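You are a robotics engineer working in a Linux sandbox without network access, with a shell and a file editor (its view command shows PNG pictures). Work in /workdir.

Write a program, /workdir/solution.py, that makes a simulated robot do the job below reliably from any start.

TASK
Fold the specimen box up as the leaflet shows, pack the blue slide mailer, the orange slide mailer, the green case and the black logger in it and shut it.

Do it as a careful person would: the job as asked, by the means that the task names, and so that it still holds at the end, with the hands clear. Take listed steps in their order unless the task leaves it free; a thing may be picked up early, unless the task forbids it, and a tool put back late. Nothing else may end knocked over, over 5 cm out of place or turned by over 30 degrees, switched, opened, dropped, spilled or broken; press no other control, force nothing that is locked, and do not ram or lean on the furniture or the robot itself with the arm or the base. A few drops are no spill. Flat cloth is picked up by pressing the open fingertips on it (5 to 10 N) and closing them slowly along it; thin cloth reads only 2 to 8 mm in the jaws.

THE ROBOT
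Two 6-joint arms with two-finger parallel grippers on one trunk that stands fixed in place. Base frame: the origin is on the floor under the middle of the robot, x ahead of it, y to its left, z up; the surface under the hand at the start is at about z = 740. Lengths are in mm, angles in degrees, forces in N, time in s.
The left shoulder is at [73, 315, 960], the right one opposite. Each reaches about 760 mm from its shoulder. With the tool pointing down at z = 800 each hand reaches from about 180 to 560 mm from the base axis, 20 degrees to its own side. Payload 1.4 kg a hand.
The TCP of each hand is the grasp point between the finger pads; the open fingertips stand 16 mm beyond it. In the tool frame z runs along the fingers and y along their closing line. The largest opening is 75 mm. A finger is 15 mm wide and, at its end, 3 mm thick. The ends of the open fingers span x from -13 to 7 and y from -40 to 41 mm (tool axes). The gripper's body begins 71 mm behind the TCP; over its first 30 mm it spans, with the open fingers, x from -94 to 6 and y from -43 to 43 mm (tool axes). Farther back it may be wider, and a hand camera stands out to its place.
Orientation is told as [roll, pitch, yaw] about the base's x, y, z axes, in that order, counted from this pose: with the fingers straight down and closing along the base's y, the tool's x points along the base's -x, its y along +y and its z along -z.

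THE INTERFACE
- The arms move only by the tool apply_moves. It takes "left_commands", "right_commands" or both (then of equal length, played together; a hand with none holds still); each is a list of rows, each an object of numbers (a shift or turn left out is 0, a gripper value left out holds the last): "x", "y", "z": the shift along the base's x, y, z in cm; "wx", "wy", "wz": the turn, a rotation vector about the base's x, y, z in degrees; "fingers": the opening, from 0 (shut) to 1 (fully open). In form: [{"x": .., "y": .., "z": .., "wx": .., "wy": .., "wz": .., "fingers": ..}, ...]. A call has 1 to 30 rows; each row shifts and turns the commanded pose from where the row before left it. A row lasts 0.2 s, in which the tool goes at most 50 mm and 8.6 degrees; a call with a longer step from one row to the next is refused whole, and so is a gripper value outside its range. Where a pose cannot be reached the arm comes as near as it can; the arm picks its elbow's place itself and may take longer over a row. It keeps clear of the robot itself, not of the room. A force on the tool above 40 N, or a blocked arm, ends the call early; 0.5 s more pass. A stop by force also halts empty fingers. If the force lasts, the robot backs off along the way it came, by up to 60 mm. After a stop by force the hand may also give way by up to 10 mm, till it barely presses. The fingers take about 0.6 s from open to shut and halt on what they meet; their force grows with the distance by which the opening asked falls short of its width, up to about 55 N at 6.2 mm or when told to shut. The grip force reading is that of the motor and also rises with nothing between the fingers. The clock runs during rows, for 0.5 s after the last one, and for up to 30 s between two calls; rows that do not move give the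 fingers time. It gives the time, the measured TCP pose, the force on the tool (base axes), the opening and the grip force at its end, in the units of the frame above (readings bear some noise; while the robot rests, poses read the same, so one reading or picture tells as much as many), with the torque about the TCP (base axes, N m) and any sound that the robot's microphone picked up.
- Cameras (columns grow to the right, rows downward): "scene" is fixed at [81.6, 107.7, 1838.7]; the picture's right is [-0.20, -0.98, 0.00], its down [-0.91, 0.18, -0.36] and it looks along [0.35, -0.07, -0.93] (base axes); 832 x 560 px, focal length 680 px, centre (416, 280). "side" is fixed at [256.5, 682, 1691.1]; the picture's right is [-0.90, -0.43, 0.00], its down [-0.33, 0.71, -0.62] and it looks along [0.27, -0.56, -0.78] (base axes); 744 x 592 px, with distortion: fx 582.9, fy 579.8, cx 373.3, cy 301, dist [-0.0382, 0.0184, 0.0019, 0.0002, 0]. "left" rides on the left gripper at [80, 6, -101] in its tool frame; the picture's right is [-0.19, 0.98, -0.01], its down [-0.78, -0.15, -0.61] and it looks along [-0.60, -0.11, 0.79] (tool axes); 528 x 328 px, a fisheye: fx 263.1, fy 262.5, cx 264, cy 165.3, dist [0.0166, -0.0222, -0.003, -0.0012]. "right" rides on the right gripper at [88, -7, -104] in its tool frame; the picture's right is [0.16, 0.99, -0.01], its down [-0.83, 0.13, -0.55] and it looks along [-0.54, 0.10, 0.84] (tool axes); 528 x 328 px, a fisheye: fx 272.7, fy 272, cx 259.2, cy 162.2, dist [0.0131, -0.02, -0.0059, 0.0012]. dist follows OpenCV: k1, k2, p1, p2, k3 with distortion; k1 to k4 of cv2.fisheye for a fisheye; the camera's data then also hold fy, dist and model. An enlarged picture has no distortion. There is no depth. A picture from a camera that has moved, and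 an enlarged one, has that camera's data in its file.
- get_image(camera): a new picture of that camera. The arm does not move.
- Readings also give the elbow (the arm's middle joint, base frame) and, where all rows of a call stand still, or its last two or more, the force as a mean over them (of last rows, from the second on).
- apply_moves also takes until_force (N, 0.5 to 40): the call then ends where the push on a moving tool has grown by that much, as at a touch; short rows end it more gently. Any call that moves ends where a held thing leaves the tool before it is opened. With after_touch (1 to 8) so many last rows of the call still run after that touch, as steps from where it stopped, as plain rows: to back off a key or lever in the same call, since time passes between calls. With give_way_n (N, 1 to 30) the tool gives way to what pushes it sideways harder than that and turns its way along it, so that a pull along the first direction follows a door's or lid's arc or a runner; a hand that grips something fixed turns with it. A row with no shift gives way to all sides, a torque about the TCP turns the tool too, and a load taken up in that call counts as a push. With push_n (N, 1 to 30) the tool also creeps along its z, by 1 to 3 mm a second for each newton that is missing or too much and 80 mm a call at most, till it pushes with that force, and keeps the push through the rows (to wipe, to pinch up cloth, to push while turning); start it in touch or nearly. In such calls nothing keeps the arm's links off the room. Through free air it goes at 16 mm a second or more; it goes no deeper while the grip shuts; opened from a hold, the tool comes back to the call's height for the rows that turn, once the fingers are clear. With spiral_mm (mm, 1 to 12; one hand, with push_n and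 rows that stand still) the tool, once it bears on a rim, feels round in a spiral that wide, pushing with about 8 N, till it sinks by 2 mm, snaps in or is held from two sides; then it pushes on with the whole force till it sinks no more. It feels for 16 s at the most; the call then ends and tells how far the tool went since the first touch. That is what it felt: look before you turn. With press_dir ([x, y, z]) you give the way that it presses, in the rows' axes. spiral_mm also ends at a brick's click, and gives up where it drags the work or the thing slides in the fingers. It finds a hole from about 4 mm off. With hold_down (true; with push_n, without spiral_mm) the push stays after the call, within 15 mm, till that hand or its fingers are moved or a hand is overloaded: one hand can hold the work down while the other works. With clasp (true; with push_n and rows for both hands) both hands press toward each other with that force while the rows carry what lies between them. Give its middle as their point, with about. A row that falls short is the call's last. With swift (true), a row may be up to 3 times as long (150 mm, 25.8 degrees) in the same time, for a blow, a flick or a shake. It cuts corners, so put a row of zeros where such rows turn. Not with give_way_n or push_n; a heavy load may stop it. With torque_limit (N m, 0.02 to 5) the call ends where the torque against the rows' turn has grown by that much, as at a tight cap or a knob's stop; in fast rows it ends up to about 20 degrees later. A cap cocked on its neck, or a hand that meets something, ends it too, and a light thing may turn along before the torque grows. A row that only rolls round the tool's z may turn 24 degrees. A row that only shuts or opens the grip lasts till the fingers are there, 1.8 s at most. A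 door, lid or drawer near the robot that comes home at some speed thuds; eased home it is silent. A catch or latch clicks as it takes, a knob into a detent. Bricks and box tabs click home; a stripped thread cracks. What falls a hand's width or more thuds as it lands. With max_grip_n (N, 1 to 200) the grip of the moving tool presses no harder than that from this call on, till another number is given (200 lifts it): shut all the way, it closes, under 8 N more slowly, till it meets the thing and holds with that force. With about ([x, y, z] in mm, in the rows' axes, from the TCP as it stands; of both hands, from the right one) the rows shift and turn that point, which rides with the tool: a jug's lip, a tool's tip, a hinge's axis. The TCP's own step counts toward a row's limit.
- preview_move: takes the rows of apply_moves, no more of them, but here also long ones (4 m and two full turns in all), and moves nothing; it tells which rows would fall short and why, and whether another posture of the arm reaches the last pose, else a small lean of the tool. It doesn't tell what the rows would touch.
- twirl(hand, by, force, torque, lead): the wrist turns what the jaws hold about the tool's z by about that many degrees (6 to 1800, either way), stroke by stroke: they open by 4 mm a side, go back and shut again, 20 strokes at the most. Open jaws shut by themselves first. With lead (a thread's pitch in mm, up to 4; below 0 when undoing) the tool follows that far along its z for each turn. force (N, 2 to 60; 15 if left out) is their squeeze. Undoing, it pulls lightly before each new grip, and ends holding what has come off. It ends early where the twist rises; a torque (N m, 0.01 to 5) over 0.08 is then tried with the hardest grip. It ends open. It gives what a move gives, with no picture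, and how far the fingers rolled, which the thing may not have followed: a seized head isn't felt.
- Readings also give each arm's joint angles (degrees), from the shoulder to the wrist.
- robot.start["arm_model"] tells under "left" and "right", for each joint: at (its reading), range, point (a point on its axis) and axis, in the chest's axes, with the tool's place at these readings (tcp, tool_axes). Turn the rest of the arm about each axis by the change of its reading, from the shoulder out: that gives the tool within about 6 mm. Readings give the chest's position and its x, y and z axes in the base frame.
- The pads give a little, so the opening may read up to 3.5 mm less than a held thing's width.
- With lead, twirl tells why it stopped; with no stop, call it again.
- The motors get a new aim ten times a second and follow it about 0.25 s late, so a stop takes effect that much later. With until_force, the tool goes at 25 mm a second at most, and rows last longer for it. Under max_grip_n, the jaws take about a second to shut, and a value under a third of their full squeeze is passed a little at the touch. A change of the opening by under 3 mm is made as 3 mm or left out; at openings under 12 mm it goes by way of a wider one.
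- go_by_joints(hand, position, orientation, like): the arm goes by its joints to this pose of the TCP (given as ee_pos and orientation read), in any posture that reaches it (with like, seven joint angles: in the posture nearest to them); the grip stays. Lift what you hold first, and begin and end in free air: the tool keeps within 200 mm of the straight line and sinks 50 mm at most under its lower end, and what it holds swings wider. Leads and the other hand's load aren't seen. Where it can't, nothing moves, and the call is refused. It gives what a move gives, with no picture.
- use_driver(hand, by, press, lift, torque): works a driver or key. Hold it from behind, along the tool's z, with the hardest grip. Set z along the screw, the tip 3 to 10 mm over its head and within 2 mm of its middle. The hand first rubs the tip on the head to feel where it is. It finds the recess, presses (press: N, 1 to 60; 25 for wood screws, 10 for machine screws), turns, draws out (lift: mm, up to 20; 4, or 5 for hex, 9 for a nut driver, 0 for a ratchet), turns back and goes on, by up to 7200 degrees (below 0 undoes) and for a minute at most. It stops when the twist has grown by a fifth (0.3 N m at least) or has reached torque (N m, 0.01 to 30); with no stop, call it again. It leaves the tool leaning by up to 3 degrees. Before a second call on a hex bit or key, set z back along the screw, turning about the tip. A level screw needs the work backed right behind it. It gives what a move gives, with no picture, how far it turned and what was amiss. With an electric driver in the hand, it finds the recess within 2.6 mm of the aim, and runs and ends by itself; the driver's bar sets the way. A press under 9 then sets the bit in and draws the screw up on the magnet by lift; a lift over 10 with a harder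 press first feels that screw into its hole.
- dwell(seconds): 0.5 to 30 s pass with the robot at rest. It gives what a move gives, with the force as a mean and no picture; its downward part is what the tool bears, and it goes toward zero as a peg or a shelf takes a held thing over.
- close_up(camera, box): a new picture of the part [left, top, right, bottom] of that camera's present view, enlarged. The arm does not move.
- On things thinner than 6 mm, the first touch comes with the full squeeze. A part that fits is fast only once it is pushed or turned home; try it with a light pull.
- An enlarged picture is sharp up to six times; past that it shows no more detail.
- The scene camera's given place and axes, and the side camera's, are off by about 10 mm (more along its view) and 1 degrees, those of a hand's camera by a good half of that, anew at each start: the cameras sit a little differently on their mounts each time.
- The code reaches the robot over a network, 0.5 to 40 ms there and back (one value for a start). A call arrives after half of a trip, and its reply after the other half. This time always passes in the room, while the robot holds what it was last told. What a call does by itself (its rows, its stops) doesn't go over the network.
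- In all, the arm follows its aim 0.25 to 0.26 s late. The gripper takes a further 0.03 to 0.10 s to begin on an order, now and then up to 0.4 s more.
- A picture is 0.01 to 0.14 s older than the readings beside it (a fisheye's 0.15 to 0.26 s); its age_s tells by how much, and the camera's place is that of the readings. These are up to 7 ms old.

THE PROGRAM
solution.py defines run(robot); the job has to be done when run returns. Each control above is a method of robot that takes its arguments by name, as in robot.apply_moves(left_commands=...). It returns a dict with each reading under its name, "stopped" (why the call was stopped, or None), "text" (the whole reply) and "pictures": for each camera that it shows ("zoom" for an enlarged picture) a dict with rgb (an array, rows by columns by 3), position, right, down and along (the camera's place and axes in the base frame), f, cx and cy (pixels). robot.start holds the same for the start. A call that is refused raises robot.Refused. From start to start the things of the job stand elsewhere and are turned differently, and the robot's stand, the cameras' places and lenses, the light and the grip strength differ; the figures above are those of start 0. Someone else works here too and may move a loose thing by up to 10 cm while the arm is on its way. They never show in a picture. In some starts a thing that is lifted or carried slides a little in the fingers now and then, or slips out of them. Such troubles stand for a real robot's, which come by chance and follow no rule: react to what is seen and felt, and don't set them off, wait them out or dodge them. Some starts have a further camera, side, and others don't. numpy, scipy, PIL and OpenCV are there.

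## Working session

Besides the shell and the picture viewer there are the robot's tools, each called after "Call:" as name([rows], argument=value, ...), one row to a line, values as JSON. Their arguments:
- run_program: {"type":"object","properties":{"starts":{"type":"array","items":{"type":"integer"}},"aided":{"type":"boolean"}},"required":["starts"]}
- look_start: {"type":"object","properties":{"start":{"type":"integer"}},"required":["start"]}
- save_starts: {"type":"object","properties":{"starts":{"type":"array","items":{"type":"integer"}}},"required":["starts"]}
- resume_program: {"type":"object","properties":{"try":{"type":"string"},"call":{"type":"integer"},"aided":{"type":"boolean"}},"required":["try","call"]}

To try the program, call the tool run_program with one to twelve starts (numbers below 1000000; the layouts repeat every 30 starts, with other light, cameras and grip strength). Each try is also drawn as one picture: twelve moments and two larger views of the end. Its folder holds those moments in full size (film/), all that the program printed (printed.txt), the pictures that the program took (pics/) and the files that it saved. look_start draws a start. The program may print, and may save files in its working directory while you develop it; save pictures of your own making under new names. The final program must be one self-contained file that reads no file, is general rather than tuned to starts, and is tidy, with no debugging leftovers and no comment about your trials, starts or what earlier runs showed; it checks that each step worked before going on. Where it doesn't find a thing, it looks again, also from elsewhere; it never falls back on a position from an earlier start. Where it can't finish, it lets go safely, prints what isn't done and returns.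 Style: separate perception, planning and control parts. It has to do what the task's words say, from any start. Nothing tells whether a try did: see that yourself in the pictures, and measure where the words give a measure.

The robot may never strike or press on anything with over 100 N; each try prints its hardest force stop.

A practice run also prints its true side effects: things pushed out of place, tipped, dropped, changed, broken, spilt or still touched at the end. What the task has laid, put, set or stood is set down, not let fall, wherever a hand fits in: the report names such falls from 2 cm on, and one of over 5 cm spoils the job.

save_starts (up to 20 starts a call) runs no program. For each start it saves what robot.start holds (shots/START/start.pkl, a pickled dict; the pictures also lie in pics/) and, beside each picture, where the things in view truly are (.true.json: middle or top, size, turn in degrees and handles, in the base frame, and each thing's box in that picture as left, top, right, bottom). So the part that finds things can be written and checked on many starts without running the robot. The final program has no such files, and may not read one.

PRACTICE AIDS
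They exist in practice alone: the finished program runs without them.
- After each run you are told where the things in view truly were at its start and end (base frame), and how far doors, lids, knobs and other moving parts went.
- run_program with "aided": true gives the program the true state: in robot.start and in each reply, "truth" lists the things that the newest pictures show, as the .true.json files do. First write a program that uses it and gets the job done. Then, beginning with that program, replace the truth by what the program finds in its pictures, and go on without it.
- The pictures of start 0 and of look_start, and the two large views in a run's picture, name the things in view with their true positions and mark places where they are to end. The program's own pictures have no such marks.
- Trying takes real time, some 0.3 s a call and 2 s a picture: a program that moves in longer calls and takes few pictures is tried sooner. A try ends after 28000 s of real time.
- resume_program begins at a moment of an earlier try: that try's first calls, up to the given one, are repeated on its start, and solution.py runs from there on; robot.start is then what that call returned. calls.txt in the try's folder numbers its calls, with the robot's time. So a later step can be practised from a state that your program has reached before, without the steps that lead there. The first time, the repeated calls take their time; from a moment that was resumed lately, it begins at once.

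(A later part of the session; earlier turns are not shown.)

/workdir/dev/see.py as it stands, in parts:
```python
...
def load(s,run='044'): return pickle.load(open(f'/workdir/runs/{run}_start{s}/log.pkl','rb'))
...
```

```bash
cd /workdir; for s in 901 918 910; do echo "-- $s"; sed -n '/^== 13/,$p' runs/052_start$s/out.txt | grep -v "^  \|^Trace" | cut -c1-150 | sed 's/|[0-9]*s|p/p/'; done; for s in 902 905 907 912 914 926; do echo "-- $s"; sed -n '/^== 14/,$p' runs/052_start$s/out.txt | grep -A3 -m1 "pressed" | cut -c1-150 | sed 's/|[0-9]*s|p/p/'; done
```

```text
-- 901
== 13 fold in the flap: call 510 (2008s real)
[519p185] see: 1253/0.62 v3
[534p186] lid [-2 1 -2]: lid=86 flap=3 |l e[1 -1 4] F[1 -1 4] g2 |r e[1 -2 0] F[0 1 0] g9
[541p187] flap: lid=46 flap=92 |l e[-1 -2 -2] F[0 -1 1] g2 |r e[1 -1 0] F[0 1 0] g9
[552p190] see: 1051/0.69 v3 back=28 lid=47 flap=43
== 14 shut the lid: call 552 (2167s real)
[555p193] see: 1042/0.70 v3 back=28 lid=46 flap=43
[565p195] lowering [0.1 4.6 0 ]: back=88 lid=54 flap=43 |l e[-3 -1 -1] F[0 1 0] g22 |r e[-3 -1 -3] F[-1 -1 1] g0
[568p196] lowering [0 2.1 0 ]: back=84 lid=62 |l e[-5 1 -6] F[-1 1 -1] g70 |r e[-4 1 -2] F[-1 -1 -1] g0
[571p197] lowering [0 1.4 0 ]: back=86 lid=74 |l e[-5 1 -4] F[0 0 0] g67 |r e[-2 0 -3] F[-1 0 0] g0
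[576p200] see: 953/0.51 v3 back=85 lid=75 flap=43
[580p201] pushing [0 0 0]: lid=71 flap=78 |l e[-6 0 -3] F[-1 3 3] g67 |r e[0 1 -2] F[0 -4 0] g24
[582p202] flap in [0 0 0]: back=88 lid=68 flap=97 |l e[-6 -2 -1] F[0 5 4] g67 |r e[0 -3 -4] F[1 -3 -2] g24
[584p203] dipped: lid=75 flap=102 |l e[-5 -3 0] F[-1 4 3] g67 |r e[0 -2 -2] F[0 -4 -1] g24
[587p204] alone: lid=77 flap=99 |l e[0 1 1] F[0 0 0] g67 |r e[2 -3 -2] F[0 0 1] g24
[590p205] pressed 0: lid=86 |l e[-3 -1 3] F[-2 1 6] g0 |r e[2 -4 -2] F[1 1 -1] g24
[592p206] free: flap=91 |l e[-3 0 1] F[0 0 2] g0 |r e[1 -1 -1] F[0 1 0] g24
[600p209] see: 824/0.58 v3 back=74!87 lid=84? flap=86
[603p212] see: 836/0.61 v3 back=74!87
[606p215] see: 804/0.59 v3 back=74!87 lid=81? flap=90
[616p217] lowering [0 4 0]: lid=89 |l e[0 0 0] F[0 1 0] g19 |r e[-3 1 -3] F[0 -1 0] g0
[618p218] lowering [0 4 0]: flap=89 |l e[-4 2 -4] F[1 1 2] g65 |r e[-3 1 -3] F[1 -1 0] g0
[624p219] lowering [0 1 0]: |l e[-5 3 -6] F[0 1 0] g68 |r e[-4 3 -3] F[0 1 0] g0
[629p222] see: 848/0.54 v3 back=92!87 lid=80!91 flap=72!89 fbe=85!89
[633p223] pushing [0 0 0]: off[-1 5] -1 t2 |l e[-9 3 -8] F[0 2 0] g68 |r e[-1 3 -3] F[2 -1 -3] g24
[641p224] flap in [0.1 8.6 0 ]: off[-1 7] 0 t12 back=91 flap=92 fbe=93 nbe=93 |l e[-11 3 -9] F[-1 11 0] g69 |r e[1 0 0] F[0 -11 -2] g23
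[643p225] dipped: off[0 10] 2 t5 |l e[-12 3 -9] F[-1 12 1] g67 |r e[3 -1 1] F[1 -11 1] g23
[646p226] alone: off[-2 10] 1 back=88 lid=92 flap=88 nbe=90 |l e[0 -1 0] F[0 0 0] g66 |r e[1 -6 -3] F[0 0 0] g24
[649p227] pressed 0: off[-2 10] 1 |l e[-8 6 -10] F[0 0 1] g0 |r e[0 -5 -3] F[0 0 0] g24
[651p228] free: off[-2 13] 1 |l e[-8 6 -10] F[-1 0 1] g0 |r e[2 0 1] F[0 1 0] g24
[659p231] see: 762/0.66 v3 moved [-1 12] 2 back=74!88 lid=95? flap=86 fbe=85!89 nbe=85!89
[662p234] see: 759/0.64 v3 back=74!88 fbe=85!89 nbe=85!89
lib.Trouble: several tries did not work
-- 918
== 13 fold in the flap: call 500 (2022s real)
[509p178] see: 863/0.73 v3 inner=96!100
[524p179] lid [-1 -1 -3]: off[4 3] 1 lid=85 flap=4 |l e[2 2 0] F[0 0 -1] g8 |r e[1 1 3] F[0 1 4] g2
[531p180] flap: off[3 2] 1 lid=44 flap=91 |l e[2 2 1] F[0 0 -2] g8 |r e[0 3 0] F[1 0 0] g2
[542p183] see: 1400/0.59 v3 back=36!30 lid=37!46 flap=53!43
== 14 shut the lid: call 542 (2185s real)
[545p186] see: 1395/0.59 v3 back=38!30 lid=36!46 flap=55!43
[555p188] lowering [0 -4.4 0 ]: off[1 3] 0 back=85 lid=53 flap=43 |l e[-2 1 -4] F[0 2 0] g0 |r e[-2 1 -1] F[0 -1 0] g22
[558p189] lowering [0 -2.9 0 ]: off[1 3] 0 back=78 lid=58 |l e[-2 0 -4] F[1 1 0] g0 |r e[-3 -2 -6] F[0 -2 0] g72
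[561p190] lowering [0 -1.6 0 ]: back=85 lid=71 |l e[-1 0 -4] F[-2 1 0] g0 |r e[-3 -1 -1] F[0 -1 0] g68
[566p193] see: 1306/0.59 v3 back=86 lid=70 flap=43
[570p194] pushing [0 0 0]: flap=74 |l e[0 0 0] F[-1 2 0] g24 |r e[-4 0 -1] F[0 -2 0] g68
[572p195] flap in [0 0 0]: flap=96 |l e[1 0 -1] F[-1 4 -2] g24 |r e[-4 1 0] F[0 -4 4] g68
[574p196] dipped: lid=76 flap=103 |l e[1 -1 1] F[0 3 0] g24 |r e[-4 3 1] F[0 -4 3] g68
[577p197] alone: flap=98 |l e[2 1 -1] F[0 -1 1] g24 |r e[0 -1 1] F[0 0 -1] g66
[580p198] pressed 0: lid=87 |l e[2 1 -1] F[0 0 -1] g24 |r e[-4 0 0] F[0 1 2] g0
[582p199] free: flap=91 |l e[1 -1 0] F[-1 0 0] g24 |r e[-4 0 0] F[0 0 1] g0
[590p202] see: 842/0.57 v3 back=89 lid=90? flap=90
[593p205] see: 900/0.61 v3
== DONE
-- 910
== 13 fold in the flap: call 552 (2090s real)
[561p205] see: 1205/0.65 v3
[577p206] lid [-2 -1 -1]: lid=82 flap=4 |l e[0 0 0] F[0 0 0] g9 |r e[2 0 4] F[1 0 3] g2
[584p207] flap: lid=50 flap=89 |l e[-1 -1 0] F[0 0 0] g9 |r e[0 5 -2] F[0 -1 1] g2
[595p210] see: 1210/0.73 v3 back=25 lid=47 flap=41
== 14 shut the lid: call 595 (2260s real)
[598p213] see: 1215/0.73 v3 back=24 lid=47 flap=41
[608p215] lowering [0 -4.2 0 ]: back=89 lid=55 flap=42 |l e[-4 -1 -6] F[0 1 0] g0 |r e[0 0 -2] F[1 -1 1] g22
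[612p216] lowering [0 -3.4 0 ]: lid=61 |l e[-4 -1 -5] F[1 1 0] g0 |r e[-2 0 -9] F[0 0 0] g70
[615p217] lowering [0 -1.3 0 ]: back=86 lid=74 |l e[-5 -2 -6] F[1 0 0] g0 |r e[-2 -2 -6] F[-1 -1 1] g67
[620p220] see: 996/0.61 v3 back=86 lid=76 flap=43
[624p221] pushing [0 0 0]: lid=72 flap=77 |l e[-1 -1 -3] F[0 3 -1] g24 |r e[-3 0 -5] F[-1 -3 2] g67
[629p222] flap in [0 2.3 0 ]: back=89 lid=66 flap=102 |l e[-1 2 -5] F[-1 2 -1] g24 |r e[-3 3 -2] F[0 -2 3] g67
[631p223] dipped: lid=74 |l e[-1 4 -3] F[0 2 0] g24 |r e[-3 1 -2] F[-2 -4 4] g67
[634p224] alone: back=86 flap=99 |l e[0 2 -4] F[1 0 0] g24 |r e[1 -2 -3] F[1 1 -1] g67
[641p225] pressed 10: lid=82 |l e[1 2 -4] F[2 1 -4] g24 |r e[-4 1 3] F[-1 -2 17] g0
[643p226] free: off[-2 27] 0 t7 lid=92 flap=88 |l e[-4 4 -30] F[1 -2 -11] g24 |r e[-5 1 -5] F[0 -1 16] g0
[651p229] see: 1047/0.33 v3 ERR [-5 -59] 0.7 tilt 0 moved [-14 19] -5 back=111? lid=69!95 flap=56!85
[655p233] see: 1000/0.61 v3 moved [-9 78] -5 back=87? lid=97 flap=88
[658p236] see: 994/0.62 v3
== DONE
-- 902
[578p202] pressed 7: back=86 lid=83 |l e[-3 -1 4] F[0 1 13] g0 |r e[2 -2 -3] F[2 -1 -2] g24
[580p203] free: lid=86 flap=92 fw=90 |l e[-3 0 -1] F[0 1 11] g0 |r e[2 -2 -1] F[1 0 0] g24
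[588p206] see: 600/0.72 v3 back=87 lid=99? flap=88!83
[591p209] see: 602/0.70 v3 flap=88!83
-- 905
[621p213] pressed 4: off[2 4] -1 lid=85 |l e[1 3 -3] F[0 1 -2] g24 |r e[-3 1 3] F[-1 0 9] g0
[623p214] free: back=88 lid=95 flap=85 |l e[1 1 1] F[-2 0 0] g24 |r e[-10 -11 -16] F[0 0 3] g0
[631p217] see: 908/0.63 v3 back=86 lid=99? flap=66!85
[634p220] see: 860/0.59 v3 flap=67!85
-- 907
[577p198] pressed 0: lid=88 |l e[1 2 0] F[0 0 -1] g24 |r e[-3 0 -3] F[1 0 3] g0
[579p199] free: flap=91 |l e[1 0 1] F[1 0 -1] g24 |r e[-2 0 -3] F[0 -1 2] g0
[587p202] see: 870/0.68 v3 back=89 lid=89? flap=71!90
[590p205] see: 857/0.66 v3 flap=71!90
-- 912
[607p210] pressed 12: back=87 lid=84 |l e[-2 2 4] F[-2 2 20] g0 |r e[2 -3 -3] F[1 0 -3] g24
[609p211] free: flap=92 fw=88 |l e[-2 2 3] F[0 0 17] g0 |r e[0 0 -2] F[0 0 0] g24
[617p214] see: 899/0.62 v3 back=83!88 lid=95? flap=57!85 nbe=85!90
[620p217] see: 901/0.61 v3 back=83!88 flap=57!85 fbe=85!90 nbe=85!90
-- 914
[668p230] pressed 4: lid=84 |l e[2 2 -3] F[1 0 -2] g24 |r e[-3 0 3] F[-1 -1 10] g0
[670p231] free: back=88 lid=95 flap=85 |l e[4 2 0] F[1 0 0] g24 |r e[-9 -9 -17] F[0 -1 4] g0
[678p234] see: 679/0.78 v3 back=88 lid=85? flap=91?
[681p237] see: 682/0.78 v3
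-- 926
[574p198] pressed 0: lid=87 |l e[1 1 -2] F[1 0 -1] g24 |r e[-3 0 -2] F[0 -2 5] g0
[576p199] free: back=87 flap=90 |l e[1 0 -1] F[-2 0 -1] g24 |r e[-3 0 -3] F[0 1 2] g0
[584p202] see: 685/0.63 v3 back=88 lid=95? flap=84 nbe=85!90
[587p205] see: 633/0.65 v3 nbe=85!90
```

```bash
cd /workdir; for s in 902 912; do sed -n '/^== 9/,/^== 13/p' runs/052_start$s/out.txt | grep -v "see:\|^==" | cut -c1-120; done; python3 - <<'EOF'
import glob,cv2,numpy as np,re,pickle
ims=[]
for s in (902,912,914,910):
    t=open(f'runs/052_start{s}/out.txt').read(); n=int(re.search(r'== 13.*call (\d+)',t)[1]); d=pickle.load(open(f'runs/052_start{s}/see{n:04d}.pkl','rb'))
    for v in d['views'][-2:]:
        im=cv2.imdecode(v['rgb'],1)[...,::-1]
        if v['fisheye'] is not None: ims.append(cv2.resize(im,(440,273))); break
cv2.imwrite('pics/m.png',np.hstack(ims))
EOF
```

```text
[392|958s|p133] pulled: |r e[1 0 1] F[1 0 0] g0
[403|978s|p139] gripped: |r e[0 -3 -2] F[-1 1 -1] g36
[408|990s|p140] set down: back=35 |r e[-4 -1 -4] F[0 -1 1] g36
[428|1036s|p150] pulled: fw=92 nw=92 |l e[0 2 0] F[-1 0 0] g0
[439|1054s|p156] gripped: |l e[-2 4 -2] F[1 0 2] g34
[445|1070s|p157] set down: |l e[-6 -1 -2] F[1 0 0] g34
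[459|1091s|p164] gripped: |l e[-1 -2 -1] F[0 -1 0] g32
[465|1104s|p165] set down: |l e[-3 -1 -1] F[0 1 0] g32
[481|1127s|p173] gripped: |l e[3 -1 2] F[0 0 0] g32
[486|1139s|p174] set down: |l e[0 -4 12] F[-1 0 5] g32
[397|997s|p136] gripped: back=36 flap=-5 fw=92 nw=88 |l e[-2 2 -1] F[-1 0 0] g48
[402|1004s|p137] set down: |l e[-3 1 -2] F[-1 -1 0] g48
[415|1029s|p143] gripped: |l e[-2 3 -2] F[1 0 1] g36
[421|1042s|p144] set down: |l e[-3 -1 -1] F[-1 0 2] g36
[435|1064s|p151] gripped: |l e[0 2 -1] F[1 0 1] g34
[440|1076s|p152] set down: |l e[-3 2 0] F[0 0 2] g34
[456|1104s|p159] gripped: |r e[-1 1 -1] F[0 0 0] g29
[461|1114s|p160] set down: |r e[-3 -1 -2] F[-1 -1 1] g29
[482|1149s|p171] gripped: |l e[1 -5 -2] F[-1 0 -2] g29
[488|1165s|p172] set down: |l e[-2 -2 16] F[-1 1 8] g29
[506|1197s|p181] gripped: |r e[-1 -1 -2] F[0 0 0] g29
[511|1204s|p182] set down: |r e[-3 2 -3] F[-1 0 0] g29
```

View /workdir/pics/m.png

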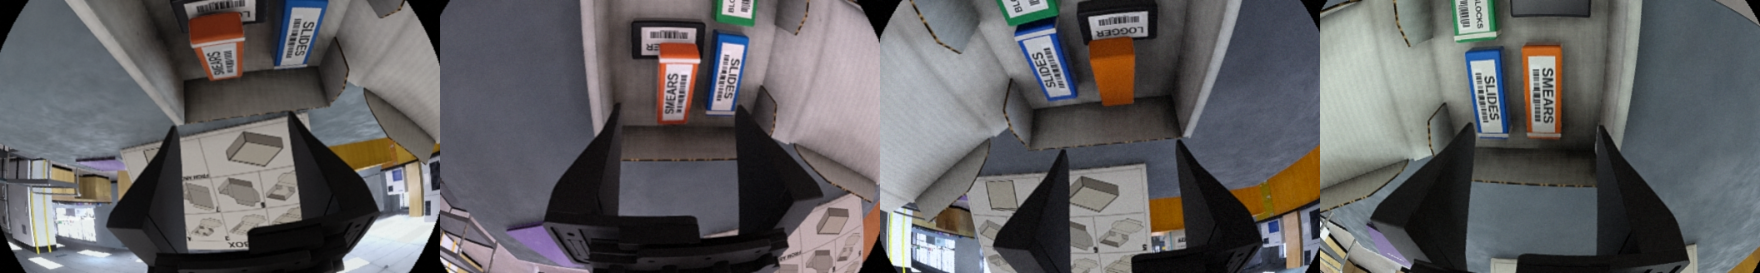

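```bash
cd /workdir; wc src/*.py; ls dev
```

```text
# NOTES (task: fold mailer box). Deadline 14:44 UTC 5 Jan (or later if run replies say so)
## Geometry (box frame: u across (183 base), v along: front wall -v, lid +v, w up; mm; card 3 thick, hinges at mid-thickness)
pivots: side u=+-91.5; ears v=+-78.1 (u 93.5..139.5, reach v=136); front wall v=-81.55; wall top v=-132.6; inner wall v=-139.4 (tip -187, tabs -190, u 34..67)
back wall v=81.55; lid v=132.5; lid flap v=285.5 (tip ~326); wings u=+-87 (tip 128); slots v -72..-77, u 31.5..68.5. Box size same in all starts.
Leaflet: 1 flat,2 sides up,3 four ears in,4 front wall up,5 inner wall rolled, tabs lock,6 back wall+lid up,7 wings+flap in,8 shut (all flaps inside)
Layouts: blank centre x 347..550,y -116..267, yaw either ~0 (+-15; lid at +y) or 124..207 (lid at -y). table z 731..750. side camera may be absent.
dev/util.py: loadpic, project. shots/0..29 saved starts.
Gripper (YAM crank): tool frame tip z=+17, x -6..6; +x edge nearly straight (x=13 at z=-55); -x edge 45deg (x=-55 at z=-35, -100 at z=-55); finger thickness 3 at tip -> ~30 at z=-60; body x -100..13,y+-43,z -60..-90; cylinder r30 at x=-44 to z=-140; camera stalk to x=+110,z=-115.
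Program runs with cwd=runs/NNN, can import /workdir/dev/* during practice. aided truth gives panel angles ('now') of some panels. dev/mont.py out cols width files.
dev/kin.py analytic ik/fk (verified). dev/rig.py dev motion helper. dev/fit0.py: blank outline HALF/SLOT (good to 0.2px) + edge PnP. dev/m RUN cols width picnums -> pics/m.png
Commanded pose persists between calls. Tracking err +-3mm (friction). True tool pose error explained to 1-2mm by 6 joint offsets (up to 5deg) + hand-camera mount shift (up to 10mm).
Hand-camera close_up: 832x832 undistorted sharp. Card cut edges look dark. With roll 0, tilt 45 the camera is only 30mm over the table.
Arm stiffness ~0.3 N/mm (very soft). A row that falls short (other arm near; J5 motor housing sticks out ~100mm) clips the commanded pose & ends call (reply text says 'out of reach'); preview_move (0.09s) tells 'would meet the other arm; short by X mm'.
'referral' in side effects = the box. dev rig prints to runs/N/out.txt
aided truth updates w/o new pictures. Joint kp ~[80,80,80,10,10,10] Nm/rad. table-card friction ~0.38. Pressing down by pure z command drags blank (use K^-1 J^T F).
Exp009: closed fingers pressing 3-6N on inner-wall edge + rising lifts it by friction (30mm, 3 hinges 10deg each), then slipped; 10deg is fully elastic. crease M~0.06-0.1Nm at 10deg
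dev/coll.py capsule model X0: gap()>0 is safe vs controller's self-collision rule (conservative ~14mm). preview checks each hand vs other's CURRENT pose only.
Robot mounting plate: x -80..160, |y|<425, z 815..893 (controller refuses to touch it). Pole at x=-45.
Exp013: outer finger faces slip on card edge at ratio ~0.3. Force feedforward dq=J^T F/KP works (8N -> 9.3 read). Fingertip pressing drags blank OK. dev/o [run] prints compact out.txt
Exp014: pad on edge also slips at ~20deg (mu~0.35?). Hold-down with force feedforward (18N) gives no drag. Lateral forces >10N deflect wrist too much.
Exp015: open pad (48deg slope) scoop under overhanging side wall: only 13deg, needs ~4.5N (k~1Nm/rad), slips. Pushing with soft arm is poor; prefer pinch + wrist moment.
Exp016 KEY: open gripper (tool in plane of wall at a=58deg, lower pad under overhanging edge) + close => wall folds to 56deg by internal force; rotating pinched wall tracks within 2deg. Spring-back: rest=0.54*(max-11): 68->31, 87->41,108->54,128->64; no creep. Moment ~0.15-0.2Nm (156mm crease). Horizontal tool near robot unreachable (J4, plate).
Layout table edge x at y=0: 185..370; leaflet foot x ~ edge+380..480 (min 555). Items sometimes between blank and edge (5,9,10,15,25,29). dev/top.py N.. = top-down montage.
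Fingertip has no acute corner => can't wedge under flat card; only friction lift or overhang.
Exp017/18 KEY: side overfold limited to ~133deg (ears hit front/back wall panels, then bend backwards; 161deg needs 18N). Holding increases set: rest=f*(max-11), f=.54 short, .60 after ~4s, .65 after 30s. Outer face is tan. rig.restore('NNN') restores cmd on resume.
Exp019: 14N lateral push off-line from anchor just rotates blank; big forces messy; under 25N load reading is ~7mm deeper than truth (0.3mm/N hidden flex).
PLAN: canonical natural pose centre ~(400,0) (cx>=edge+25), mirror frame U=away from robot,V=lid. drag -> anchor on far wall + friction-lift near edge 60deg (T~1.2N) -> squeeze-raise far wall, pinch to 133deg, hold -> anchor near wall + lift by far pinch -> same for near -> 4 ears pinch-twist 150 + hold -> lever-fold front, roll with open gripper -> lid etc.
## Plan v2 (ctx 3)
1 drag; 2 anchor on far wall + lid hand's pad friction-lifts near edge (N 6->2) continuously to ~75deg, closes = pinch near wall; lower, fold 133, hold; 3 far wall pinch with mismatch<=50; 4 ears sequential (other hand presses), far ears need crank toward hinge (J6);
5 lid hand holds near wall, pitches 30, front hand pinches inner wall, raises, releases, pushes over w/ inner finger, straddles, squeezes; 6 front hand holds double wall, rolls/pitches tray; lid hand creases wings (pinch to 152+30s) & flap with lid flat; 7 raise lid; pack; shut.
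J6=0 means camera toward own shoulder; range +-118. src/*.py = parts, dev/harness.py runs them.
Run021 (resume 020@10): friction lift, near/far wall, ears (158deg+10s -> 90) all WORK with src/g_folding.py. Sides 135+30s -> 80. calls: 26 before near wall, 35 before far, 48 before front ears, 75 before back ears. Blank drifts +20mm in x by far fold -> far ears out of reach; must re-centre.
Run022 (resume 020@10): walls+4 ears OK (call 92 = before raise_front, 112 = before roll_front). Lift got 15mm lag at 54deg (cause?). raise_front OK. roll_front FAILED: front wall went to 95 (stop), ears pushed to 120, inner wall landed on ears.
Roll failure analysis: with sides at 80 the front wall passes between them and levers ears in. Need sides >=86 (pinch to 146deg; ears bend back ~2.7deg/deg past 133; near wall needs blank yawed +20). Ridge crease folds first, inner stays ~14 until ridge is down. Keep >=8deg joint-limit margin (offsets).
   359   1961  14699 src/a_geometry.py
   320   2159  17080 src/b1_views.py
   148   1115   8525 src/b2_table.py
   147   1029   7187 src/c_clearance.py
    82    579   3967 src/d1_grips.py
   197   1633  11643 src/d2_plans.py
   220   1149  10687 src/e_control.py
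   151   1021   8663 src/f1_eyes.py
   109    583   5601 src/f2_hands.py
   482   2533  24730 src/g_folding.py
   130    593   6321 src/h_packing.py
   120    495   5423 src/i_job.py
  2465  14850 124526 total
__pycache__
bench.py
build.py
cal0.py
coll.py
collect.py
d1.py
d2.py
dry.py
dryall
e016.py
e017.py
ed.py
fit0.py
fitcoll.py
grip.py
harness.py
kin.py
lib.py
m
mont.py
o
oo
rect.py
rig.py
see.py
stub
sum
t1.py
t10.py
t11.py
t12.py
t13.py
t14.py
t15.py
t16.py
t17.py
t18.py
t19.py
t2.py
t20.py
t21.py
t22.py
t23.py
t24.py
t25.py
t3.py
t30.py
t31.py
t32.py
t33.py
t34.py
t35.py
t36.py
t4.py
t5.py
t6.py
t7.py
t8.py
t9.py
top.py
util.py
warn.py
```

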